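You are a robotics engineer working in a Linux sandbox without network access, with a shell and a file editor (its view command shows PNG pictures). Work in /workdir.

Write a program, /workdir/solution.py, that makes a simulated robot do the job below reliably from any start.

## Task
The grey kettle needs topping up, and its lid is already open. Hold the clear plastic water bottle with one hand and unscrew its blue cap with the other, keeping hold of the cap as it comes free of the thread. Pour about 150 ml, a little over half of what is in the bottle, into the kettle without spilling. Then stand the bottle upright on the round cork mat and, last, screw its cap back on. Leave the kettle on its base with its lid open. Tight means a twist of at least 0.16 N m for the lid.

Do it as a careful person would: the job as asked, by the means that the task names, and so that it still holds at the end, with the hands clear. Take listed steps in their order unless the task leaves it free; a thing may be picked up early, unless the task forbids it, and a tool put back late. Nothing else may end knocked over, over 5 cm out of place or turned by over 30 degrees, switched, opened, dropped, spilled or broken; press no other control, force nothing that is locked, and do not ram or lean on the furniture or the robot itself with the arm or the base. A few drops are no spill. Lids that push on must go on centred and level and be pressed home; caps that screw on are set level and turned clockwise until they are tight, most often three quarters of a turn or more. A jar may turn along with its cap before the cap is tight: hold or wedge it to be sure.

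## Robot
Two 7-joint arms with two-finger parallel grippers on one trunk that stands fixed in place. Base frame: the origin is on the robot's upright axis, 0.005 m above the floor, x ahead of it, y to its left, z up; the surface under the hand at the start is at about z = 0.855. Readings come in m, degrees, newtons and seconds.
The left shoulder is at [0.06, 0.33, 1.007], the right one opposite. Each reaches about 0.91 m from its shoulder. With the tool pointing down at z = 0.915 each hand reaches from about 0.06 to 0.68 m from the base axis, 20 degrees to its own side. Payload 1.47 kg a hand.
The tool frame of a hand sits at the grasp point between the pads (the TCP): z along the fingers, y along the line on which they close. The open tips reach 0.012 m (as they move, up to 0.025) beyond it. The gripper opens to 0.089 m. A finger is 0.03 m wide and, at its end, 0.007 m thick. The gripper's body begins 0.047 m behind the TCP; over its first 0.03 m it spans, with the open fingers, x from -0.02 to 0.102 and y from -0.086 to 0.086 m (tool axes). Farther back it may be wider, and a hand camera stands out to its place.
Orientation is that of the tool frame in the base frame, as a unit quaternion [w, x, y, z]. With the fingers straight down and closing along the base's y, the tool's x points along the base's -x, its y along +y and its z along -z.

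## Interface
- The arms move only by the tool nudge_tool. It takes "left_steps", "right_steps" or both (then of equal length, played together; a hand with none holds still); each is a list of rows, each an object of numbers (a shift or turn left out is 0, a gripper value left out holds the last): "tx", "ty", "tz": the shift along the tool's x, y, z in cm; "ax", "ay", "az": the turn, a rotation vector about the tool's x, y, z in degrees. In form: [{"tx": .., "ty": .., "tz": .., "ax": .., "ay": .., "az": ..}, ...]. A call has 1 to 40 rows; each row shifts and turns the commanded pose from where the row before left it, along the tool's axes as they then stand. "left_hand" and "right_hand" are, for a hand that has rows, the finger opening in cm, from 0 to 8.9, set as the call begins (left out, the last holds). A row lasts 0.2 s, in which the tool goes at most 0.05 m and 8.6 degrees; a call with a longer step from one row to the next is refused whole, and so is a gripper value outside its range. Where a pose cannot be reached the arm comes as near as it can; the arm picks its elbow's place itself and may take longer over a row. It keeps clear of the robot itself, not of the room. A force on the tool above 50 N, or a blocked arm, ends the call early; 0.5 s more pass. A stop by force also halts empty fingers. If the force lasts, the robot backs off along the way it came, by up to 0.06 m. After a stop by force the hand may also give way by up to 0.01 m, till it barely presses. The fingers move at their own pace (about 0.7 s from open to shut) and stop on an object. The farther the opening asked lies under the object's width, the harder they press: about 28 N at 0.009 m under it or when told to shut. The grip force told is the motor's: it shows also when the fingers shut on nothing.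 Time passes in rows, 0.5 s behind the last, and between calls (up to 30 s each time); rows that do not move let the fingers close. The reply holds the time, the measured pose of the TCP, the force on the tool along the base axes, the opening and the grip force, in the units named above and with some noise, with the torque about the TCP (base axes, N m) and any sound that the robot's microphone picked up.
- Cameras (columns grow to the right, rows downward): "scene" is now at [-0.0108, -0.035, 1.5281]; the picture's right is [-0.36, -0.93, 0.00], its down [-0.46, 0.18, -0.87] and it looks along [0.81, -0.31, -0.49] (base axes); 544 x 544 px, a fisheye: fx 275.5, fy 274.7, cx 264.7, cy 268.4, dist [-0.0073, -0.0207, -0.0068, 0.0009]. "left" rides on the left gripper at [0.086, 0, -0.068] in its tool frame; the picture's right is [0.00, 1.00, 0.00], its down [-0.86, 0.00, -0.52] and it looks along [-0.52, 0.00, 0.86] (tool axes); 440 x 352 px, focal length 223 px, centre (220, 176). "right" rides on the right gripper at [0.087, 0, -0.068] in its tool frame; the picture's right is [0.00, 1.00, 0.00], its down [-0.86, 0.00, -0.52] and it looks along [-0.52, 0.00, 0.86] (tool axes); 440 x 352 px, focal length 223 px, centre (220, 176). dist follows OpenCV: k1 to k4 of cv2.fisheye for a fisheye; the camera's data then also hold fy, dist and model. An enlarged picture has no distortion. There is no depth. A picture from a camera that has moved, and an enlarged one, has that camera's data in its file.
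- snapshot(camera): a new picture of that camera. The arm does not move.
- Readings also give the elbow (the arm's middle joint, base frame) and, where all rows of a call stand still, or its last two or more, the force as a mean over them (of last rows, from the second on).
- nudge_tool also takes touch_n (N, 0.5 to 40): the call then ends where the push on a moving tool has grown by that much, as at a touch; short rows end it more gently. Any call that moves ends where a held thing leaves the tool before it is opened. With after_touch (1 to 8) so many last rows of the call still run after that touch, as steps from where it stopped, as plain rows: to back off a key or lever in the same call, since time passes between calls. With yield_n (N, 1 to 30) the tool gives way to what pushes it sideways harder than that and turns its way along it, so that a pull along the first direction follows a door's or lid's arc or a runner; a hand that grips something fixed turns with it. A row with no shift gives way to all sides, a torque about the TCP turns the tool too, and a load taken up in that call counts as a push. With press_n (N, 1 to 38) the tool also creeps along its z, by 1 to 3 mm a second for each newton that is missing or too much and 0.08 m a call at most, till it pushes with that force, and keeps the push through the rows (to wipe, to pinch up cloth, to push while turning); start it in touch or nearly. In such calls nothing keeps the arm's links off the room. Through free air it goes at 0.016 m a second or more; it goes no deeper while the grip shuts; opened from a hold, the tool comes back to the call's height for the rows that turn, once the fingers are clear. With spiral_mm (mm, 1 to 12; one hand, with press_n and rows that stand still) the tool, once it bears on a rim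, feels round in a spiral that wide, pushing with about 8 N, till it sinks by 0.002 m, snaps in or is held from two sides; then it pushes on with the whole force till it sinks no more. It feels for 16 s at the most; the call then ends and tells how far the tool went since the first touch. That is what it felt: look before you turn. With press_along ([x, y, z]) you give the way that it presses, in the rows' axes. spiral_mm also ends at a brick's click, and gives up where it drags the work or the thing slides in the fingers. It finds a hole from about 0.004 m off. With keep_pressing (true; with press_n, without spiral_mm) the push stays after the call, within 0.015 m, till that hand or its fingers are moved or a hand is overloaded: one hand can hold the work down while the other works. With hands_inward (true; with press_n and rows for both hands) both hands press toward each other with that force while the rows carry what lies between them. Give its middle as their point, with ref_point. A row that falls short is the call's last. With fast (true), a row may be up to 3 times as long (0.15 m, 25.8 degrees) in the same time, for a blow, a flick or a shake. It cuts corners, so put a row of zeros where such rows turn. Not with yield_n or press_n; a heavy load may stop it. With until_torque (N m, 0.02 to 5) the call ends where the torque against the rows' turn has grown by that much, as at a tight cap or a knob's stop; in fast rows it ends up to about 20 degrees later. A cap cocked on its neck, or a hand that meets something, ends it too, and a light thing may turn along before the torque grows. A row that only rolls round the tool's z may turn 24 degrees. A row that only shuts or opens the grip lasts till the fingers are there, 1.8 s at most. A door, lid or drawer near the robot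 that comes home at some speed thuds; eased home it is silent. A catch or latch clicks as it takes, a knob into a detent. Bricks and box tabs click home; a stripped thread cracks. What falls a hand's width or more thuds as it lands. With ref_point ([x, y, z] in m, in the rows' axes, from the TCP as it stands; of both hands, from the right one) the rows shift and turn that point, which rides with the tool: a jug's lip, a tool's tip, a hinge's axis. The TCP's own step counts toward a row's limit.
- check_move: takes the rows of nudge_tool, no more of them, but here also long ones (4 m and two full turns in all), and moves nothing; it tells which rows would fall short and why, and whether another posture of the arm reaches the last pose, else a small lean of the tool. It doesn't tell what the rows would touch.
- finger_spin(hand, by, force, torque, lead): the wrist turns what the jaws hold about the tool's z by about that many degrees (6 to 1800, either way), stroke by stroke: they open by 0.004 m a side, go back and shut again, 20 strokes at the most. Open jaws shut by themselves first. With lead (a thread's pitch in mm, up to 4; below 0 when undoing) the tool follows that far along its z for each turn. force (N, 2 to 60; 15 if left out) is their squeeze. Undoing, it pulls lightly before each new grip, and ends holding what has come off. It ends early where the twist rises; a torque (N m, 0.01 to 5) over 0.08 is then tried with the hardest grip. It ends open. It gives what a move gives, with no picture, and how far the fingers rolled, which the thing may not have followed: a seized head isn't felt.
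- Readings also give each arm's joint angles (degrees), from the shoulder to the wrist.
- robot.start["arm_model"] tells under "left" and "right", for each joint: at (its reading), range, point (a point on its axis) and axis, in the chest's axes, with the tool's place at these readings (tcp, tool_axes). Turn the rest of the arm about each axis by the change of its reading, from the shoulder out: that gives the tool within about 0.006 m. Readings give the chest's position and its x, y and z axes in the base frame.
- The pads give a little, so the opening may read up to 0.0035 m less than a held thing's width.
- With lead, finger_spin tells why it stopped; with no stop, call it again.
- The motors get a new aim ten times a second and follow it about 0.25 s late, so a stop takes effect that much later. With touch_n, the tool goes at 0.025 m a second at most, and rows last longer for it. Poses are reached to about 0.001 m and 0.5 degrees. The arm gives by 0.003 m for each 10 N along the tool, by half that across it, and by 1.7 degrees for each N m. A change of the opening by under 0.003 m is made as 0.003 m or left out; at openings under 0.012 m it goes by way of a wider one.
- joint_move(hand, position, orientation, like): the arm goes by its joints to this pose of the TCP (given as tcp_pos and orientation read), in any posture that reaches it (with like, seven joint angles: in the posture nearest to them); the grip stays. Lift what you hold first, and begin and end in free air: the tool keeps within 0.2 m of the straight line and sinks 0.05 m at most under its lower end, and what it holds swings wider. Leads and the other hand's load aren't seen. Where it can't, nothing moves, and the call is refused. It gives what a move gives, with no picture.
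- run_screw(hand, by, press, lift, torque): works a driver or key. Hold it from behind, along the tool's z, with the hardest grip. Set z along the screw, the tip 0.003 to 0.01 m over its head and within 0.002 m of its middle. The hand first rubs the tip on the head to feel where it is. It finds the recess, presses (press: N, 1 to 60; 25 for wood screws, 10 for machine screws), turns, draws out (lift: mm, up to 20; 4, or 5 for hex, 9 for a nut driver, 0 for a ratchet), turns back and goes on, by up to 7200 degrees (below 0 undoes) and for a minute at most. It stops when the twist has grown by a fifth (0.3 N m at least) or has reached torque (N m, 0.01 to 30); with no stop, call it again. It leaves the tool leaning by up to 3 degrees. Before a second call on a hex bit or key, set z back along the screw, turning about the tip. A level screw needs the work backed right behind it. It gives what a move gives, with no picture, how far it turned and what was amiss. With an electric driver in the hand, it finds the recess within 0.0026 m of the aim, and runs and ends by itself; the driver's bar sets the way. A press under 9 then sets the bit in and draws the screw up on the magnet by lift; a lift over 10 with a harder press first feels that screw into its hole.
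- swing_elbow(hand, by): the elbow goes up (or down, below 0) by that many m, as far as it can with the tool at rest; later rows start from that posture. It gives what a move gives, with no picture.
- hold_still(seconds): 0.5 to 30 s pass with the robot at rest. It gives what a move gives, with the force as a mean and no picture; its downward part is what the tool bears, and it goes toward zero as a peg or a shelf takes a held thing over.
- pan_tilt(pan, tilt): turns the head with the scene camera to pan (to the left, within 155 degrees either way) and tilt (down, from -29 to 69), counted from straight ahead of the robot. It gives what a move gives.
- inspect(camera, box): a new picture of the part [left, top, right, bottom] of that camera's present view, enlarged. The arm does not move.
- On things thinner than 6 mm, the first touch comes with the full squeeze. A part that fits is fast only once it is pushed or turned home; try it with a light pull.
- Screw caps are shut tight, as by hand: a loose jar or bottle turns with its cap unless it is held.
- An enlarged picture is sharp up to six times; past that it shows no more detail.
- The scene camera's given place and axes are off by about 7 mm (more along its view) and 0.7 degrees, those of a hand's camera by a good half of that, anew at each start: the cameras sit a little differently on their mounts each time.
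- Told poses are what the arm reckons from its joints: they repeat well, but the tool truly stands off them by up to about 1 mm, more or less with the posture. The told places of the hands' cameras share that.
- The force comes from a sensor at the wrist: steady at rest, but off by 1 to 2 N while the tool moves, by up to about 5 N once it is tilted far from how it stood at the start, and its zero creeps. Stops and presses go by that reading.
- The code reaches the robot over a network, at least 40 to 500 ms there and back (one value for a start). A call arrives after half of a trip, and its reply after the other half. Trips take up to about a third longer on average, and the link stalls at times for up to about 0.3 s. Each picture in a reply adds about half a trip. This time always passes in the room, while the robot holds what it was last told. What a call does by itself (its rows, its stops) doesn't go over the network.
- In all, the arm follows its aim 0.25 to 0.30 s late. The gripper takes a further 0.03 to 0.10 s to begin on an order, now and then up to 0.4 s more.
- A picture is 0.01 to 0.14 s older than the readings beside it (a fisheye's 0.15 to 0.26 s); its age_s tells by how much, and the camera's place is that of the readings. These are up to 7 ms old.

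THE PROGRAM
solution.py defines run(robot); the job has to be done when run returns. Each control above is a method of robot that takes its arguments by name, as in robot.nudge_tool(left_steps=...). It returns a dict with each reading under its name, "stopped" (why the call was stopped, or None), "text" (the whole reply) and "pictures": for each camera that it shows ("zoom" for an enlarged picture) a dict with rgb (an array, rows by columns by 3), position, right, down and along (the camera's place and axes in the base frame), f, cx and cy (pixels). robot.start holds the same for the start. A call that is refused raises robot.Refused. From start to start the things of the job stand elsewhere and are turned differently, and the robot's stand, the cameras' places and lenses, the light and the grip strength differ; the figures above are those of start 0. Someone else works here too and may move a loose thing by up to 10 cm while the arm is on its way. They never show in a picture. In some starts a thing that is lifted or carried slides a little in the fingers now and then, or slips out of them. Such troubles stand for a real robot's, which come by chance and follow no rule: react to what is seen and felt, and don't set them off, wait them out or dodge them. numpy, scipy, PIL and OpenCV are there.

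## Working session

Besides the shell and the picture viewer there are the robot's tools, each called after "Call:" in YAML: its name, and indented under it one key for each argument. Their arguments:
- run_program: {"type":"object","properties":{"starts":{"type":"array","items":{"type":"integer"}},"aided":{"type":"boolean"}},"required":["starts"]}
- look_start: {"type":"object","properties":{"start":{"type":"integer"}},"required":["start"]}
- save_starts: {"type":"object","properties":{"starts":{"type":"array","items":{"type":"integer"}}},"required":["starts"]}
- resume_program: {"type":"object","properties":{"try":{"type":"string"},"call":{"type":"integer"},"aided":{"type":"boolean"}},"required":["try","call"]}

Start 0 reads:
time_s: 0.0
left_tcp_pos: [0.2964, 0.1228, 1.2759]
left_orientation: [0.0, 0.0, 1.0, 0.0]
left_contact_force: [0.0, 0.0, 0.0]
left_moment: [0.0, 0.0, 0.0]
left_opening: 0.0887
left_finger_force: 0.1
left_joint angles: [44.0, -16.9, -1.9, 80.8, -0.6, 116.1, -138.0]
left_elbow: [0.036, 0.3559, 1.303]
right_tcp_pos: [0.3355, -0.2013, 1.2764]
right_orientation: [0.001, 0.001, 1.0, 0.0]
right_contact_force: [0.0, 0.0, 0.0]
right_moment: [0.0, 0.0, 0.0]
right_opening: 0.0887
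right_finger_force: 0.0
right_joint angles: [83.3, -25.9, -33.6, 81.5, -16.3, 119.5, -135.6]
right_elbow: [0.0789, -0.422, 1.2899]
chest position: [-0.0, -0.0001, 1.007]
chest axes: [[1.0, 0.0002, 0.0], [-0.0002, 1.0, 0.0], [0.0, 0.0, 1.0]]
head pan, tilt: [-21.0, 29.7]
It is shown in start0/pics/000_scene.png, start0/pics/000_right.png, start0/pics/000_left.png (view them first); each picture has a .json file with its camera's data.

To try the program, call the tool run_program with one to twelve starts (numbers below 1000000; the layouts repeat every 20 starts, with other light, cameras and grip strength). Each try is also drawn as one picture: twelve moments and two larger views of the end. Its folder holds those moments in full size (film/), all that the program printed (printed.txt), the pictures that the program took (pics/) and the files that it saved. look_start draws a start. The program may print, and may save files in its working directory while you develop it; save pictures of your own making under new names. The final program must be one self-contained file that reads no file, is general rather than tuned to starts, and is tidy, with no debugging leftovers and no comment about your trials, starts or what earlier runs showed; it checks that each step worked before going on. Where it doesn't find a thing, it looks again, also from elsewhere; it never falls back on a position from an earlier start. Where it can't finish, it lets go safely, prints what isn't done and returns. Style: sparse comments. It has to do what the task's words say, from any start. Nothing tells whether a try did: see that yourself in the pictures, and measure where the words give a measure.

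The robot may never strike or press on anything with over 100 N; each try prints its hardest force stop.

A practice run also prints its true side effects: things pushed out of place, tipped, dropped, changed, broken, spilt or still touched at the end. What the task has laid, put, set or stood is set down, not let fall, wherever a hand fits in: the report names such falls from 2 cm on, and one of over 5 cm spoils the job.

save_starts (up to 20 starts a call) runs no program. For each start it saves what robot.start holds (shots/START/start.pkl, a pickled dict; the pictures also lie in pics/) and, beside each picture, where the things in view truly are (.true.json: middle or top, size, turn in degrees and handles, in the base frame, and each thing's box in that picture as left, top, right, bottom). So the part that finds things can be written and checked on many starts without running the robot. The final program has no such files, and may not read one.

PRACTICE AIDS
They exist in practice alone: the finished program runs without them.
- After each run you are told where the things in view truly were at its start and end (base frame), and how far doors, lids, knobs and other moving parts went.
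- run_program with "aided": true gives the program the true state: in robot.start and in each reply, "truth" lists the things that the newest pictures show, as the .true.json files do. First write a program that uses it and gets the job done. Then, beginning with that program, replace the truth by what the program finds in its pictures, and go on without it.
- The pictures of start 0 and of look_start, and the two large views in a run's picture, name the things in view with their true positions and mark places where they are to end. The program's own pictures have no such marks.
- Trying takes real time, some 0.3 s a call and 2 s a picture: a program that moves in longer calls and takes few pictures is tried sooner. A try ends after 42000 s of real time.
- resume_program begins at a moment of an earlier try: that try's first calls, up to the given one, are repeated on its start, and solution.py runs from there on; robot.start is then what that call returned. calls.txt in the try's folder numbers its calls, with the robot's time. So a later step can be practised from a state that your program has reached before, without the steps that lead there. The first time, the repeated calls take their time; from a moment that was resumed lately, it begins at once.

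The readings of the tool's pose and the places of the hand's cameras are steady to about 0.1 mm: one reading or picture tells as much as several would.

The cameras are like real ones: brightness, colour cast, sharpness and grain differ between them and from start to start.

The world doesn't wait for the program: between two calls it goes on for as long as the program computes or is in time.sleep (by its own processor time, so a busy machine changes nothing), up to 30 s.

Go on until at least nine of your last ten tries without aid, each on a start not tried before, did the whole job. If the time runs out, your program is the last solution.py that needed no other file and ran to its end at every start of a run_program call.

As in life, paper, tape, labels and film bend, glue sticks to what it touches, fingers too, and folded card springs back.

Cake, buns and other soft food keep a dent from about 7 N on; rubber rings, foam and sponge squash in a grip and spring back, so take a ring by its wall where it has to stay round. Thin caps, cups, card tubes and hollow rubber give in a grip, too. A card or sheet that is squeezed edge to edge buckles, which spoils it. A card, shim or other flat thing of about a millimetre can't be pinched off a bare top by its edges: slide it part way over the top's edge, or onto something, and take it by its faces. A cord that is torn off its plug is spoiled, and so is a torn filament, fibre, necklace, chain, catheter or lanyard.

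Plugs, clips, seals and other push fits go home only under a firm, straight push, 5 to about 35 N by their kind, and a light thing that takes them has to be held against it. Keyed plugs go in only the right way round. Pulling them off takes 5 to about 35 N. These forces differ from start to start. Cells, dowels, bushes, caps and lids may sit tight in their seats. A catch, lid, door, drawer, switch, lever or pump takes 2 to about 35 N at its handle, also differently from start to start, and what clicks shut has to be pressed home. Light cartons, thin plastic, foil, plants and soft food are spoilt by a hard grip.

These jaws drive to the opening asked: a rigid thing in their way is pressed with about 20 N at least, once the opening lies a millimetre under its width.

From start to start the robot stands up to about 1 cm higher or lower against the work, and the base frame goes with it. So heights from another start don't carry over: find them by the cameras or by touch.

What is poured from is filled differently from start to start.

```bash
cd /workdir; ls -laR . | head -50; cat start0/pics/*.json; nproc; free -g; python3 -c "import cv2, scipy, numpy; print(cv2.__version__, scipy.__version__, numpy.__version__)"; pip list 2>/dev/null
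```

```text
.:
total 16
drwxr-xr-x  4 agent agent 4096 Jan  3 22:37 .
drwxr-xr-x 22 root  root  4096 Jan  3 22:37 ..
drwxr-xr-x  2 agent agent 4096 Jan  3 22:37 pics
drwxr-xr-x  3 agent agent 4096 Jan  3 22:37 start0

./pics:
total 8
drwxr-xr-x 2 agent agent 4096 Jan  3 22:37 .
drwxr-xr-x 4 agent agent 4096 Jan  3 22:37 ..

./start0:
total 12
drwxr-xr-x 3 agent agent 4096 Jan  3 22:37 .
drwxr-xr-x 4 agent agent 4096 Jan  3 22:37 ..
drwxr-xr-x 2 agent agent 4096 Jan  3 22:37 pics

./start0/pics:
total 880
drwxr-xr-x 2 agent agent   4096 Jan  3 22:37 .
drwxr-xr-x 3 agent agent   4096 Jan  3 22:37 ..
-rw-r--r-- 1 agent agent    191 Jan  1  1970 000_left.json
-rw-r--r-- 1 agent agent 255249 Jan  1  1970 000_left.png
-rw-r--r-- 1 agent agent    198 Jan  1  1970 000_right.json
-rw-r--r-- 1 agent agent 244788 Jan  1  1970 000_right.png
-rw-r--r-- 1 agent agent    278 Jan  1  1970 000_scene.json
-rw-r--r-- 1 agent agent 374810 Jan  1  1970 000_scene.png
{"position": [0.2095, 0.1231, 1.3433], "right": [-0.001, 1.0, 0.0], "down": [0.8559, 0.0009, 0.5171], "along": [0.5171, 0.0005, -0.8559], "f": 222.8, "cx": 220.0, "cy": 176.0, "age_s": 0.026}{"position": [0.2494, -0.2024, 1.3447], "right": [0.0015, 1.0, -0.0002], "down": [0.8543, -0.0011, 0.5198], "along": [0.5198, -0.0009, -0.8543], "f": 222.8, "cx": 220.0, "cy": 176.0, "age_s": 0.026}{"position": [-0.0108, -0.035, 1.5281], "right": [-0.3583, -0.9336, 0.0], "down": [-0.4621, 0.1773, -0.8689], "along": [0.8112, -0.3114, -0.4949], "f": 275.5, "cx": 264.7, "cy": 268.4, "fy": 274.7, "dist": [-0.0073, -0.0207, -0.0068, 0.0009], "model": "fisheye", "age_s": 0.191}2
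               total        used        free      shared  buff/cache   available
Mem:               3           0           3           0           0           3
Swap:              0           0           0
4.12.0 1.16.1 2.3.5
```

View /workdir/start0/pics/000_scene.png

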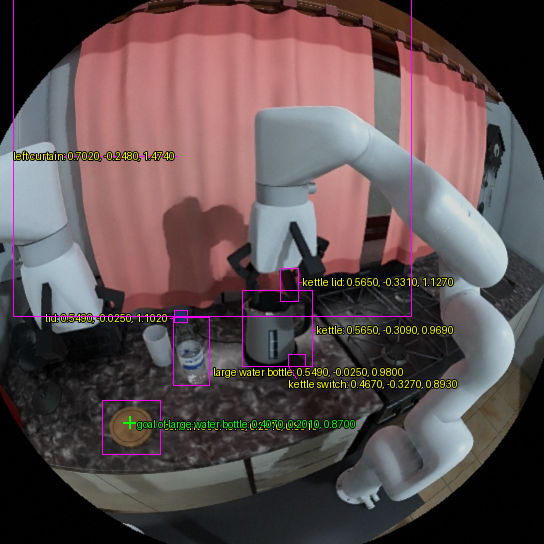

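View /workdir/start0/pics/000_right.png

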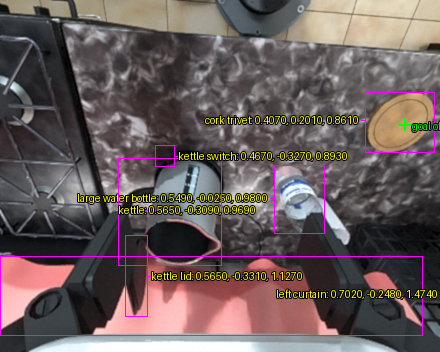

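View /workdir/start0/pics/000_left.png

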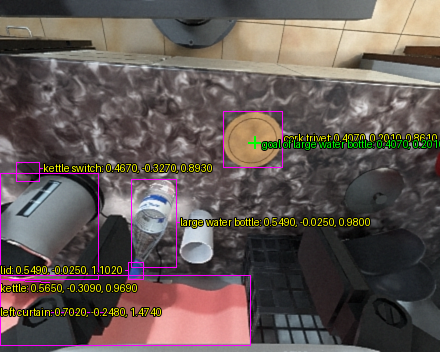

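Call:
save_starts:
  starts: [0,1,2,3,4,5,6,7,8,9,10,11,12,13,14,15,16,17,18,19]

```text
shots/0: start.pkl, pics/000_scene.true.json, pics/000_right.true.json, pics/000_left.true.json
shots/1: start.pkl, pics/000_scene.true.json, pics/000_right.true.json, pics/000_left.true.json
shots/2: start.pkl, pics/000_scene.true.json, pics/000_right.true.json, pics/000_left.true.json
shots/3: start.pkl, pics/000_scene.true.json, pics/000_right.true.json, pics/000_left.true.json
shots/4: start.pkl, pics/000_scene.true.json, pics/000_right.true.json, pics/000_left.true.json
shots/5: start.pkl, pics/000_scene.true.json, pics/000_right.true.json, pics/000_left.true.json
shots/6: start.pkl, pics/000_scene.true.json, pics/000_right.true.json, pics/000_left.true.json
shots/7: start.pkl, pics/000_scene.true.json, pics/000_right.true.json, pics/000_left.true.json
shots/8: start.pkl, pics/000_scene.true.json, pics/000_right.true.json, pics/000_left.true.json
start 9: the simulator could not run this start; take another
shots/10: start.pkl, pics/000_scene.true.json, pics/000_right.true.json, pics/000_left.true.json
shots/11: start.pkl, pics/000_scene.true.json, pics/000_right.true.json, pics/000_left.true.json
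shots/12: start.pkl, pics/000_scene.true.json, pics/000_right.true.json, pics/000_left.true.json
shots/13: start.pkl, pics/000_scene.true.json, pics/000_right.true.json, pics/000_left.true.json
shots/14: start.pkl, pics/000_scene.true.json, pics/000_right.true.json, pics/000_left.true.json
shots/15: start.pkl, pics/000_scene.true.json, pics/000_right.true.json, pics/000_left.true.json
shots/16: start.pkl, pics/000_scene.true.json, pics/000_right.true.json, pics/000_left.true.json
shots/17: start.pkl, pics/000_scene.true.json, pics/000_right.true.json, pics/000_left.true.json
shots/18: start.pkl, pics/000_scene.true.json, pics/000_right.true.json, pics/000_left.true.json
shots/19: start.pkl, pics/000_scene.true.json, pics/000_right.true.json, pics/000_left.true.json
```

```bash
cd /workdir; ls shots/0 shots/0/pics; cat shots/0/pics/000_scene.true.json; echo; cat shots/0/pics/000_left.true.json; python3 -c "
import pickle
s=pickle.load(open('shots/0/start.pkl','rb'))
for k,v in s.items():
    if k=='pictures':
        for c,p in v.items():
            print(c,{a:(b if a!='rgb' else b.shape) for a,b in p.items()})
    else: print(k,':',v)
"
```

```text
shots/0:
pics
start.pkl

shots/0/pics:
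000_left.json
000_left.png
000_left.true.json
000_right.json
000_right.png
000_right.true.json
000_scene.json
000_scene.png
000_scene.true.json
{"time_s": 0.0, "things": [{"name": "large water bottle", "centre": [0.549, -0.025, 0.98], "size": [0.07, 0.07, 0.25], "yaw": -75.0, "tilt": 0, "foot_top_z": [0.855, 1.105], "box": [173, 317, 209, 385]}, {"name": "kettle", "centre": [0.565, -0.309, 0.969], "size": [0.219, 0.156, 0.196], "yaw": -93.0, "tilt": 0, "foot_top_z": [0.871, 1.067], "handles": [[0.56, -0.402, 0.984]], "box": [242, 290, 312, 366]}, {"name": "cork trivet", "centre": [0.407, 0.201, 0.861], "size": [0.136, 0.136, 0.012], "yaw": -28.0, "tilt": 0, "foot_top_z": [0.855, 0.867], "box": [102, 400, 160, 454]}, {"name": "kettle lid", "centre": [0.565, -0.331, 1.127], "handles": [[0.563, -0.352, 1.147]], "moves": "turns", "axis": [1.0, -0.06, 0.0], "pivot": [0.564, -0.339, 1.07], "now": 82.0, "shut_open": [0.0, 82.0], "box": [280, 268, 298, 301]}, {"name": "lid", "centre": [0.549, -0.025, 1.102], "size": [0.032, 0.032, 0.013], "yaw": -75.0, "tilt": 0, "foot_top_z": [1.096, 1.109], "box": [174, 310, 187, 322]}, {"name": "left curtain", "centre": [0.702, -0.248, 1.474], "corners": [[0.681, -0.691, 1.888], [0.725, 0.183, 1.737], [0.707, 0.186, 1.099], [0.664, -0.685, 1.023]], "top_z": 1.927, "own_corners": [[0.71, 0.186, 1.028], [0.664, -0.685, 1.023], [0.682, -0.689, 1.926], [0.726, 0.174, 1.926]], "lies_open": 0.05, "box": [13, -5, 411, 316]}, {"name": "kettle switch", "centre": [0.467, -0.327, 0.893], "handles": [[0.463, -0.33, 0.897]], "moves": "turns", "axis": [0.45, -0.89, 0.0], "pivot": [0.502, -0.31, 0.893], "now": 0.0, "shut_open": [0.0, 14.0], "box": [288, 354, 305, 366]}]}
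{"time_s": 0.0, "things": [{"name": "large water bottle", "centre": [0.549, -0.025, 0.98], "size": [0.07, 0.07, 0.25], "yaw": -75.0, "tilt": 0, "foot_top_z": [0.855, 1.105], "box": [131, 179, 176, 267]}, {"name": "kettle", "centre": [0.565, -0.309, 0.969], "size": [0.219, 0.156, 0.196], "yaw": -93.0, "tilt": 0, "foot_top_z": [0.871, 1.067], "handles": [[0.56, -0.402, 0.984]], "box": [0, 173, 98, 279]}, {"name": "cork trivet", "centre": [0.407, 0.201, 0.861], "size": [0.136, 0.136, 0.012], "yaw": -28.0, "tilt": 0, "foot_top_z": [0.855, 0.867], "box": [223, 111, 282, 167]}, {"name": "kettle lid", "centre": [0.565, -0.331, 1.127], "handles": [[0.563, -0.352, 1.147]], "moves": "turns", "axis": [1.0, -0.06, 0.0], "pivot": [0.564, -0.339, 1.07], "now": 82.0, "shut_open": [0.0, 82.0]}, {"name": "lid", "centre": [0.549, -0.025, 1.102], "size": [0.032, 0.032, 0.013], "yaw": -75.0, "tilt": 0, "foot_top_z": [1.096, 1.109], "box": [128, 262, 143, 279]}, {"name": "left curtain", "centre": [0.702, -0.248, 1.474], "corners": [[0.681, -0.691, 1.888], [0.725, 0.183, 1.737], [0.707, 0.186, 1.099], [0.664, -0.685, 1.023]], "top_z": 1.927, "own_corners": [[0.71, 0.186, 1.028], [0.664, -0.685, 1.023], [0.682, -0.689, 1.926], [0.726, 0.174, 1.926]], "lies_open": 0.05, "box": [0, 275, 250, 345]}, {"name": "kettle switch", "centre": [0.467, -0.327, 0.893], "handles": [[0.463, -0.33, 0.897]], "moves": "turns", "axis": [0.45, -0.89, 0.0], "pivot": [0.502, -0.31, 0.893], "now": 0.0, "shut_open": [0.0, 14.0], "box": [16, 162, 39, 181]}]}stopped : None
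text : time_s: 0.0
left_tcp_pos: [0.2964, 0.1228, 1.2759]
left_orientation: [0.0, 0.0, 1.0, 0.0]
left_contact_force: [0.0, 0.0, 0.0]
left_moment: [0.0, 0.0, 0.0]
left_opening: 0.0887
left_finger_force: 0.1
left_joint angles: [44.0, -16.9, -1.9, 80.8, -0.6, 116.1, -138.0]
left_elbow: [0.036, 0.3559, 1.303]
right_tcp_pos: [0.3355, -0.2013, 1.2764]
right_orientation: [0.001, 0.001, 1.0, 0.0]
right_contact_force: [0.0, 0.0, 0.0]
right_moment: [0.0, 0.0, 0.0]
right_opening: 0.0887
right_finger_force: 0.0
right_joint angles: [83.3, -25.9, -33.6, 81.5, -16.3, 119.5, -135.6]
right_elbow: [0.0789, -0.422, 1.2899]
chest position: [-0.0, -0.0001, 1.007]
chest axes: [[1.0, 0.0002, 0.0], [-0.0002, 1.0, 0.0], [0.0, 0.0, 1.0]]
head pan, tilt: [-21.0, 29.7]
time_s : 0.0
left_tcp_pos : [0.2964, 0.1228, 1.2759]
left_orientation : [0.0, 0.0, 1.0, 0.0]
left_contact_force : [0.0, 0.0, 0.0]
left_moment : [0.0, 0.0, 0.0]
left_opening : 0.0887
left_finger_force : 0.1
left_joint angles : [44.0, -16.9, -1.9, 80.8, -0.6, 116.1, -138.0]
left_elbow : [0.036, 0.3559, 1.303]
right_tcp_pos : [0.3355, -0.2013, 1.2764]
right_orientation : [0.001, 0.001, 1.0, 0.0]
right_contact_force : [0.0, 0.0, 0.0]
right_moment : [0.0, 0.0, 0.0]
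right_opening : 0.0887
right_finger_force : 0.0
right_joint angles : [83.3, -25.9, -33.6, 81.5, -16.3, 119.5, -135.6]
right_elbow : [0.0789, -0.422, 1.2899]
chest position : [-0.0, -0.0001, 1.007]
chest axes : [[1.0, 0.0002, 0.0], [-0.0002, 1.0, 0.0], [0.0, 0.0, 1.0]]
head pan, tilt : [-21.0, 29.7]
scene {'position': array([-0.0108, -0.035 ,  1.5281]), 'right': array([-0.3583, -0.9336,  0.    ]), 'down': array([-0.4621,  0.1773, -0.8689]), 'along': array([ 0.8112, -0.3114, -0.4949]), 'f': 275.5, 'cx': 264.7, 'cy': 268.4, 'fy': 274.7, 'dist': array([-0.0073, -0.0207, -0.0068,  0.0009]), 'model': 'fisheye', 'age_s': 0.191, 'rgb': (544, 544, 3)}
right {'position': array([ 0.2494, -0.2024,  1.3447]), 'right': array([ 1.5e-03,  1.0e+00, -2.0e-04]), 'down': array([ 0.8543, -0.0011,  0.5198]), 'along': array([ 0.5198, -0.0009, -0.8543]), 'f': 222.8, 'cx': 220.0, 'cy': 176.0, 'age_s': 0.026, 'rgb': (352, 440, 3)}
left {'position': array([0.2095, 0.1231, 1.3433]), 'right': array([-0.001,  1.   ,  0.   ]), 'down': array([0.8559, 0.0009, 0.5171]), 'along': array([ 5.171e-01,  5.000e-04, -8.559e-01]), 'f': 222.8, 'cx': 220.0, 'cy': 176.0, 'age_s': 0.026, 'rgb': (352, 440, 3)}
arm_model : {'left': {'at': [44.04, -16.92, -1.9, 80.83, -0.59, 116.11, -137.99], 'range': [[-175.0, 175.0], [-116.0, 118.0], [-175.0, 175.0], [-3.0, 181.0], [-175.0, 175.0], [-95.0, 178.0], [-175.0, 175.0]], 'point': [[0.06, 0.33, 0.0], [0.06, 0.33, 0.0], [-0.0013, 0.3893, 0.2803], [0.036, 0.3556, 0.2956], [0.24, 0.1734, 0.5158], [0.24, 0.1734, 0.5158], [0.2964, 0.1226, 0.4188]], 'axis': [[0.0, 0.0, -1.0], [0.6952, 0.7188, 0.0], [0.2092, -0.2023, -0.9567], [0.6721, 0.7404, -0.0096], [-0.6679, 0.6005, -0.4397], [0.6687, 0.7435, -0.0003], [0.0005, 0.0, 1.0]], 'slides': [False, False, False, False, False, False,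 False], 'tcp': [0.2963, 0.1226, 0.269], 'tool_axes': [[-1.0, -0.0007, 0.0005], [-0.0007, 1.0, 0.0], [-0.0005, 0.0, -1.0]]}, 'right': {'at': [83.29, -25.92, -33.58, 81.5, -16.28, 119.46, -135.64], 'range': [[-175.0, 175.0], [-116.0, 118.0], [-175.0, 175.0], [-3.0, 181.0], [-175.0, 175.0], [-95.0, 178.0], [-175.0, 175.0]], 'point': [[0.06, -0.33, 0.0], [0.06, -0.33, 0.0], [0.045, -0.4572, 0.2635], [0.0785, -0.4215, 0.2826], [0.2804, -0.2544, 0.5163], [0.2804, -0.2544, 0.5163], [0.3351, -0.2014, 0.4194]], 'axis': [[0.0, 0.0, 1.0], [-0.9931, 0.1169, 0.0], [-0.0511, -0.4341, 0.8994], [-0.7692, 0.5915, 0.2418], [0.6224, 0.6078, 0.4932], [-0.6978, 0.7163, -0.0021], [0.0025, -0.0005, -1.0]], 'slides': [False, False, False, False, False, False, False], 'tcp': [0.3355, -0.2015, 0.2696], 'tool_axes': [[-1.0, 0.0019, -0.0025], [0.0019, 1.0, -0.0005], [0.0025, -0.0005, -1.0]]}}
```

```bash
cd /workdir; cat > summ.py <<'E'
import json,glob,pickle,sys,numpy as np
for i in sorted(int(p.split('/')[1]) for p in glob.glob('shots/*')):
    th={}
    for c in ['scene','left','right']:
        for t in json.load(open(f'shots/{i}/pics/000_{c}.true.json'))['things']: th[t['name']]=t
    s=pickle.load(open(f'shots/{i}/start.pkl','rb'))
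    print('==',i, s['left_tcp_pos'],s['right_tcp_pos'],s['head pan, tilt'],s['chest position'], s['left_joint angles'], s['right_joint angles'])
    for n,t in th.items():
        print('   ',n,t['centre'],t.get('size'),t.get('yaw'),t.get('foot_top_z'),t.get('handles'),t.get('pivot'),t.get('axis'),t.get('now'))
E
python3 summ.py
python3 -c "
from PIL import Image
import glob
ids=[i for i in range(20) if i!=9]
for k in range(0,19,6):
    im=Image.new('RGB',(544*3,544*2))
    for j,i in enumerate(ids[k:k+6]):
        im.paste(Image.open(f'shots/{i}/pics/000_scene.png'),(544*(j%3),544*(j//3)))
    im.save(f'pics/sheet_scene{k//6}.png')
"
```

```text
== 0 [0.2964, 0.1228, 1.2759] [0.3355, -0.2013, 1.2764] [-21.0, 29.7] [-0.0, -0.0001, 1.007] [44.0, -16.9, -1.9, 80.8, -0.6, 116.1, -138.0] [83.3, -25.9, -33.6, 81.5, -16.3, 119.5, -135.6]
    large water bottle [0.549, -0.025, 0.98] [0.07, 0.07, 0.25] -75.0 [0.855, 1.105] None None None None
    kettle [0.565, -0.309, 0.969] [0.219, 0.156, 0.196] -93.0 [0.871, 1.067] [[0.56, -0.402, 0.984]] None None None
    cork trivet [0.407, 0.201, 0.861] [0.136, 0.136, 0.012] -28.0 [0.855, 0.867] None None None None
    kettle lid [0.565, -0.331, 1.127] None None None [[0.563, -0.352, 1.147]] [0.564, -0.339, 1.07] [1.0, -0.06, 0.0] 82.0
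    lid [0.549, -0.025, 1.102] [0.032, 0.032, 0.013] -75.0 [1.096, 1.109] None None None None
    left curtain [0.702, -0.248, 1.474] None None None None None None None
    kettle switch [0.467, -0.327, 0.893] None None None [[0.463, -0.33, 0.897]] [0.502, -0.31, 0.893] [0.45, -0.89, 0.0] 0.0
== 1 [0.2919, 0.1308, 1.2782] [0.2994, -0.1145, 1.2777] [-7.0, 26.0] [-0.0, 0.0, 1.007] [47.8, -18.2, -4.7, 81.4, -1.6, 116.7, -137.4] [40.8, -15.3, 0.9, 79.0, 0.3, 116.3, -138.3]
    large water bottle [0.399, -0.023, 0.982] [0.07, 0.07, 0.25] 122.0 [0.857, 1.107] None None None None
    kettle [0.647, -0.266, 0.971] [0.219, 0.156, 0.196] -89.0 [0.873, 1.069] [[0.648, -0.359, 0.986]] None None None
    cork trivet [0.666, 0.273, 0.863] [0.136, 0.136, 0.012] 9.0 [0.857, 0.869] None None None None
    lid [0.399, -0.023, 1.104] [0.032, 0.032, 0.013] 122.0 [1.097, 1.11] None None None None
    kettle lid [0.648, -0.288, 1.129] None None None [[0.647, -0.309, 1.149]] [0.647, -0.296, 1.072] [1.0, 0.01, 0.0] 82.0
== 2 [0.289, 0.1382, 1.3077] [0.3029, -0.106, 1.2827] [7.6, 48.1] [-0.0001, 0.0, 1.007] [44.6, -14.7, -3.2, 71.8, -1.0, 122.8, -139.0] [39.2, -13.0, 2.7, 75.8, 0.4, 117.2, -138.0]
    large water bottle [0.535, 0.06, 0.987] [0.07, 0.07, 0.25] 9.0 [0.862, 1.112] None None None None
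    kettle [0.571, -0.252, 0.976] [0.219, 0.156, 0.196] -92.0 [0.878, 1.074] [[0.569, -0.345, 0.991]] None None None
    cork trivet [0.332, 0.112, 0.868] [0.136, 0.136, 0.012] -60.0 [0.862, 0.874] None None None None
    lid [0.535, 0.06, 1.109] [0.032, 0.032, 0.013] 9.0 [1.102, 1.115] None None None None
    kettle lid [0.571, -0.274, 1.134] None None None [[0.57, -0.295, 1.154]] [0.57, -0.282, 1.077] [1.0, -0.03, 0.0] 82.0
== 3 [0.325, 0.2185, 1.2861] [0.3153, -0.0583, 1.2863] [14.8, 22.8] [0.0, -0.0001, 1.007] [87.2, -28.8, -34.0, 80.0, -18.6, 123.3, -133.8] [42.5, -4.2, 4.2, 66.1, -0.2, 118.0, -133.3]
    large water bottle [0.602, 0.124, 0.991] [0.07, 0.07, 0.25] 127.0 [0.866, 1.116] None None None None
    kettle [0.56, -0.269, 0.98] [0.219, 0.156, 0.196] -96.0 [0.882, 1.078] [[0.551, -0.362, 0.995]] None None None
    cork trivet [0.541, 0.344, 0.872] [0.136, 0.136, 0.012] 161.0 [0.866, 0.878] None None None None
    lid [0.602, 0.124, 1.113] [0.032, 0.032, 0.013] 127.0 [1.106, 1.119] None None None None
    kettle lid [0.559, -0.291, 1.138] None None None [[0.556, -0.312, 1.157]] [0.557, -0.299, 1.081] [0.99, -0.1, 0.0] 82.0
== 4 [0.2869, 0.1437, 1.2901] [0.2838, -0.1486, 1.29] [5.4, 61.8] [0.0001, 0.0, 1.0069] [49.1, -18.8, -6.1, 79.3, -2.3, 119.2, -137.8] [45.9, -19.5, -4.3, 80.0, -1.6, 119.5, -138.9]
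    large water bottle [0.422, -0.032, 0.994] [0.07, 0.07, 0.25] -53.0 [0.869, 1.119] None None None None
    kettle [0.658, -0.17, 0.983] [0.219, 0.156, 0.196] -87.0 [0.885, 1.081] [[0.663, -0.264, 0.998]] None None None
    cork trivet [0.416, 0.214, 0.875] [0.136, 0.136, 0.012] 126.0 [0.869, 0.881] None None None None
    lid [0.422, -0.032, 1.116] [0.032, 0.032, 0.013] -53.0 [1.109, 1.122] None None None None
    kettle lid [0.66, -0.192, 1.141] None None None [[0.66, -0.213, 1.16]] [0.66, -0.2, 1.084] [1.0, 0.05, 0.0] 82.0
== 5 [0.2883, 0.14, 1.2762] [0.3018, -0.1085, 1.2761] [-21.2, 43.4] [0.0001, 0.0, 1.0069] [48.3, -20.0, -5.4, 83.3, -2.1, 116.7, -137.7] [41.5, -14.5, 0.7, 78.6, 0.3, 115.9, -137.8]
    large water bottle [0.504, 0.04, 0.98] [0.07, 0.07, 0.25] -34.0 [0.855, 1.105] None None None None
    kettle [0.614, -0.165, 0.969] [0.219, 0.156, 0.196] -85.0 [0.871, 1.067] [[0.623, -0.258, 0.985]] None None None
    cork trivet [0.548, 0.232, 0.861] [0.136, 0.136, 0.012] 83.0 [0.855, 0.867] None None None None
    lid [0.504, 0.04, 1.102] [0.032, 0.032, 0.013] -34.0 [1.096, 1.109] None None None None
    kettle lid [0.617, -0.187, 1.128] None None None [[0.618, -0.208, 1.147]] [0.617, -0.195, 1.07] [1.0, 0.09, 0.0] 82.0
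    kettle switch [0.52, -0.197, 0.893] None None None [[0.516, -0.2, 0.897]] [0.552, -0.175, 0.893] [0.57, -0.82, 0.0] 0.0
== 6 [0.2086, 0.5833, 1.299] [0.3148, -0.0604, 1.2757] [9.2, 45.9] [-0.0001, 0.0001, 1.0068] [-63.9, -17.1, 2.8, 76.0, 0.9, 121.0, 119.3] [39.7, -6.3, 6.0, 70.5, 0.7, 115.8, -134.0]
    large water bottle [0.576, 0.298, 0.98] [0.07, 0.07, 0.25] 15.0 [0.855, 1.105] None None None None
    kettle [0.659, -0.181, 0.969] [0.219, 0.156, 0.196] -90.0 [0.871, 1.067] [[0.659, -0.274, 0.984]] None None None
    cork trivet [0.395, 0.088, 0.861] [0.136, 0.136, 0.012] 30.0 [0.855, 0.867] None None None None
    kettle lid [0.659, -0.202, 1.127] None None None [[0.659, -0.224, 1.147]] [0.659, -0.211, 1.07] [1.0, 0.01, 0.0] 82.0
== 7 [0.2895, 0.1375, 1.2866] [0.2978, -0.1192, 1.2865] [10.9, 68.4] [0.0001, 0.0002, 1.0069] [45.7, -18.0, -3.7, 79.5, -1.3, 118.5, -138.4] [36.5, -14.9, 3.6, 76.8, 0.9, 117.9, -139.4]
    large water bottle [0.342, 0.015, 0.991] [0.07, 0.07, 0.25] 92.0 [0.866, 1.116] None None None None
    kettle [0.577, -0.262, 0.979] [0.219, 0.156, 0.196] -91.0 [0.882, 1.077] [[0.575, -0.356, 0.995]] None None None
    cork trivet [0.418, 0.292, 0.872] [0.136, 0.136, 0.012] -60.0 [0.866, 0.878] None None None None
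    lid [0.342, 0.015, 1.113] [0.032, 0.032, 0.013] 92.0 [1.106, 1.119] None None None None
    kettle lid [0.577, -0.284, 1.138] None None None [[0.576, -0.305, 1.157]] [0.576, -0.292, 1.08] [1.0, -0.02, 0.0] 82.0
== 8 [0.2766, 0.1625, 1.2863] [0.3028, -0.1052, 1.2859] [-1.9, 25.4] [0.0001, 0.0002, 1.0069] [49.0, -22.7, -6.5, 83.1, -2.9, 119.3, -138.4] [41.6, -12.5, 0.9, 74.7, 0.2, 117.8, -137.5]
    large water bottle [0.405, 0.035, 0.99] [0.07, 0.07, 0.25] -36.0 [0.865, 1.115] None None None None
    kettle [0.679, -0.215, 0.979] [0.219, 0.156, 0.196] -88.0 [0.881, 1.077] [[0.683, -0.309, 0.994]] None None None
    cork trivet [0.525, 0.438, 0.871] [0.136, 0.136, 0.012] 106.0 [0.865, 0.877] None None None None
    lid [0.405, 0.035, 1.112] [0.032, 0.032, 0.013] -36.0 [1.105, 1.118] None None None None
    kettle lid [0.681, -0.237, 1.137] None None None [[0.681, -0.258, 1.157]] [0.681, -0.245, 1.08] [1.0, 0.04, 0.0] 82.0
== 10 [0.3027, 0.105, 1.2734] [0.2941, -0.1272, 1.2737] [-26.4, 61.5] [0.0001, 0.0001, 1.007] [40.1, -14.3, 1.9, 79.0, 0.7, 115.3, -137.8] [45.4, -18.1, -3.0, 82.3, -1.1, 115.7, -137.9]
    large water bottle [0.415, -0.044, 0.978] [0.07, 0.07, 0.25] 45.0 [0.853, 1.103] None None None None
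    kettle [0.643, -0.224, 0.967] [0.219, 0.156, 0.196] -90.0 [0.869, 1.064] [[0.643, -0.318, 0.982]] None None None
    cork trivet [0.418, 0.194, 0.859] [0.136, 0.136, 0.012] 172.0 [0.853, 0.865] None None None None
    lid [0.415, -0.044, 1.1] [0.032, 0.032, 0.013] 45.0 [1.093, 1.106] None None None None
    kettle lid [0.644, -0.246, 1.125] None None None [[0.643, -0.267, 1.144]] [0.643, -0.254, 1.067] [1.0, -0.01, 0.0] 82.0
== 11 [0.2956, 0.1232, 1.2825] [0.3057, -0.0963, 1.2824] [17.1, 48.0] [0.0001, 0.0, 1.007] [45.8, -16.2, -3.1, 78.8, -1.0, 117.4, -137.6] [38.8, -11.5, 3.7, 74.4, 0.8, 117.0, -137.2]
    large water bottle [0.567, 0.033, 0.987] [0.07, 0.07, 0.25] -129.0 [0.862, 1.112] None None None None
    kettle [0.625, -0.224, 0.975] [0.219, 0.156, 0.196] -85.0 [0.878, 1.073] [[0.633, -0.317, 0.991]] None None None
    cork trivet [0.426, 0.278, 0.868] [0.136, 0.136, 0.012] -40.0 [0.862, 0.874] None None None None
    lid [0.567, 0.033, 1.109] [0.032, 0.032, 0.013] -129.0 [1.102, 1.115] None None None None
    kettle lid [0.628, -0.246, 1.134] None None None [[0.629, -0.267, 1.153]] [0.628, -0.254, 1.076] [1.0, 0.09, 0.0] 82.0
== 12 [0.3411, 0.1919, 1.2775] [0.3101, -0.0812, 1.2778] [13.2, 46.5] [-0.0001, -0.0001, 1.0069] [65.5, -19.7, -25.5, 80.1, -9.4, 117.5, -143.1] [39.8, -9.7, 4.0, 73.7, 0.8, 115.9, -135.3]
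    large water bottle [0.559, 0.086, 0.982] [0.07, 0.07, 0.25] 157.0 [0.857, 1.107] None None None None
    kettle [0.616, -0.195, 0.971] [0.219, 0.156, 0.196] -91.0 [0.873, 1.069] [[0.615, -0.288, 0.986]] None None None
    cork trivet [0.411, 0.346, 0.863] [0.136, 0.136, 0.012] 73.0 [0.857, 0.869] None None None None
    lid [0.559, 0.086, 1.104] [0.032, 0.032, 0.013] 157.0 [1.097, 1.11] None None None None
    kettle lid [0.616, -0.216, 1.129] None None None [[0.615, -0.238, 1.149]] [0.616, -0.225, 1.072] [1.0, -0.02, 0.0] 82.0
== 13 [0.2844, 0.1464, 1.276] [0.3118, -0.0726, 1.2766] [-5.1, 39.0] [-0.0, 0.0, 1.0069] [52.4, -21.5, -8.0, 84.3, -3.3, 116.9, -136.7] [39.8, -8.4, 4.8, 72.5, 0.8, 115.8, -135.1]
    large water bottle [0.319, 0.139, 0.981] [0.07, 0.07, 0.25] -131.0 [0.856, 1.106] None None None None
    kettle [0.577, -0.272, 0.97] [0.219, 0.156, 0.196] -94.0 [0.872, 1.067] [[0.57, -0.366, 0.985]] None None None
    cork trivet [0.465, 0.181, 0.862] [0.136, 0.136, 0.012] 178.0 [0.856, 0.868] None None None None
    lid [0.319, 0.139, 1.103] [0.032, 0.032, 0.013] -131.0 [1.096, 1.109] None None None None
    kettle lid [0.576, -0.294, 1.128] None None None [[0.574, -0.315, 1.147]] [0.575, -0.302, 1.07] [1.0, -0.08, 0.0] 82.0
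== 14 [0.3145, 0.0626, 1.2868] [0.3309, -0.2083, 1.2861] [4.4, 39.1] [-0.0001, 0.0001, 1.007] [39.9, -4.8, 5.8, 66.6, 0.5, 118.2, -134.0] [73.3, -23.1, -29.2, 79.3, -12.8, 120.5, -140.5]
    large water bottle [0.437, -0.111, 0.99] [0.07, 0.07, 0.25] 139.0 [0.865, 1.115] None None None None
    kettle [0.587, -0.254, 0.979] [0.219, 0.156, 0.196] -96.0 [0.881, 1.077] [[0.578, -0.347, 0.995]] None None None
    cork trivet [0.604, 0.197, 0.871] [0.136, 0.136, 0.012] 15.0 [0.865, 0.877] None None None None
    lid [0.437, -0.111, 1.112] [0.032, 0.032, 0.013] 139.0 [1.106, 1.119] None None None None
    kettle lid [0.586, -0.275, 1.138] None None None [[0.583, -0.296, 1.157]] [0.584, -0.284, 1.08] [0.99, -0.1, 0.0] 82.0
    kettle switch [0.489, -0.268, 0.903] None None None [[0.484, -0.27, 0.907]] [0.525, -0.252, 0.903] [0.41, -0.91, 0.0] 0.0
    left curtain [0.727, -0.199, 1.484] None None None None None None None
== 15 [0.3029, 0.1063, 1.2817] [0.2842, -0.1475, 1.3057] [9.2, 40.4] [0.0, -0.0, 1.0068] [37.4, -13.4, 3.8, 76.4, 1.0, 116.9, -138.4] [50.2, -16.8, -7.1, 74.0, -2.4, 122.7, -137.9]
    large water bottle [0.337, -0.038, 0.986] [0.07, 0.07, 0.25] 72.0 [0.861, 1.111] None None None None
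    kettle [0.611, -0.22, 0.975] [0.219, 0.156, 0.196] -91.0 [0.877, 1.072] [[0.609, -0.313, 0.99]] None None None
    cork trivet [0.573, 0.23, 0.867] [0.136, 0.136, 0.012] 59.0 [0.861, 0.873] None None None None
    lid [0.337, -0.038, 1.108] [0.032, 0.032, 0.013] 72.0 [1.101, 1.114] None None None None
    kettle lid [0.611, -0.242, 1.133] None None None [[0.61, -0.263, 1.152]] [0.61, -0.25, 1.075] [1.0, -0.02, 0.0] 82.0
== 16 [0.3241, 0.2192, 1.2814] [0.3006, -0.1084, 1.2814] [1.7, 39.5] [-0.0002, 0.0, 1.0069] [50.8, -22.5, -16.7, 82.9, -7.2, 118.5, -148.1] [34.0, -14.1, 6.3, 77.0, 1.5, 116.8, -139.2]
    large water bottle [0.292, 0.071, 0.985] [0.07, 0.07, 0.25] 109.0 [0.86, 1.11] None None None None
    kettle [0.597, -0.206, 0.974] [0.219, 0.156, 0.196] -87.0 [0.876, 1.072] [[0.602, -0.299, 0.989]] None None None
    cork trivet [0.472, 0.243, 0.866] [0.136, 0.136, 0.012] 161.0 [0.86, 0.872] None None None None
    lid [0.292, 0.071, 1.107] [0.032, 0.032, 0.013] 109.0 [1.101, 1.114] None None None None
    kettle lid [0.598, -0.228, 1.133] None None None [[0.599, -0.249, 1.152]] [0.598, -0.236, 1.075] [1.0, 0.06, 0.0] 82.0
== 17 [0.2999, 0.113, 1.2732] [0.3089, -0.0844, 1.2727] [0.8, 42.7] [0.0, 0.0, 1.007] [40.5, -15.7, 1.2, 80.4, 0.3, 115.4, -138.2] [47.3, -11.0, -2.1, 76.0, -0.4, 115.0, -134.9]
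    large water bottle [0.383, -0.061, 0.977] [0.07, 0.07, 0.25] 165.0 [0.852, 1.102] None None None None
    kettle [0.596, -0.187, 0.966] [0.219, 0.156, 0.196] -89.0 [0.868, 1.064] [[0.597, -0.28, 0.981]] None None None
    cork trivet [0.432, 0.417, 0.858] [0.136, 0.136, 0.012] 0.0 [0.852, 0.864] None None None None
    lid [0.383, -0.061, 1.099] [0.032, 0.032, 0.013] 165.0 [1.093, 1.106] None None None None
    kettle lid [0.597, -0.209, 1.124] None None None [[0.596, -0.23, 1.144]] [0.596, -0.217, 1.067] [1.0, 0.01, 0.0] 82.0
    kettle switch [0.499, -0.212, 0.89] None None None [[0.495, -0.214, 0.894]] [0.533, -0.192, 0.89] [0.51, -0.86, 0.0] 0.0
== 18 [0.3074, 0.0883, 1.2903] [0.2956, -0.2564, 1.2904] [-1.6, 35.2] [-0.0001, 0.0, 1.0071] [38.7, -8.9, 4.5, 70.2, 0.8, 118.7, -136.6] [75.5, -33.2, -26.1, 83.7, -17.2, 125.4, -136.9]
    large water bottle [0.34, -0.112, 0.994] [0.07, 0.07, 0.25] -145.0 [0.869, 1.119] None None None None
    kettle [0.543, -0.306, 0.983] [0.219, 0.156, 0.196] -96.0 [0.885, 1.081] [[0.534, -0.399, 0.998]] None None None
    cork trivet [0.545, 0.145, 0.875] [0.136, 0.136, 0.012] 105.0 [0.869, 0.881] None None None None
    lid [0.34, -0.112, 1.116] [0.032, 0.032, 0.013] -145.0 [1.11, 1.123] None None None None
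    kettle lid [0.542, -0.328, 1.142] None None None [[0.539, -0.349, 1.161]] [0.54, -0.336, 1.084] [0.99, -0.1, 0.0] 82.0
    kettle switch [0.445, -0.32, 0.907] None None None [[0.44, -0.322, 0.911]] [0.481, -0.304, 0.907] [0.41, -0.91, 0.0] 0.0
    left curtain [0.683, -0.252, 1.488] None None None None None None None
== 19 [0.3011, 0.1083, 1.306] [0.3364, -0.2004, 1.2729] [-21.0, 44.6] [0.0001, 0.0001, 1.007] [37.4, -9.7, 4.0, 67.4, 0.8, 122.2, -138.3] [70.3, -23.1, -27.6, 82.8, -11.8, 117.3, -140.8]
    large water bottle [0.34, -0.1, 0.977] [0.07, 0.07, 0.25] 70.0 [0.852, 1.102] None None None None
    kettle [0.617, -0.216, 0.966] [0.219, 0.156, 0.196] -91.0 [0.868, 1.064] [[0.615, -0.309, 0.981]] None None None
    cork trivet [0.49, 0.174, 0.858] [0.136, 0.136, 0.012] -63.0 [0.852, 0.864] None None None None
    lid [0.34, -0.1, 1.099] [0.032, 0.032, 0.013] 70.0 [1.092, 1.105] None None None None
    kettle lid [0.617, -0.238, 1.124] None None None [[0.616, -0.259, 1.143]] [0.616, -0.246, 1.067] [1.0, -0.02, 0.0] 82.0
    kettle switch [0.52, -0.237, 0.89] None None None [[0.515, -0.24, 0.894]] [0.554, -0.219, 0.89] [0.48, -0.88, 0.0] 0.0
```

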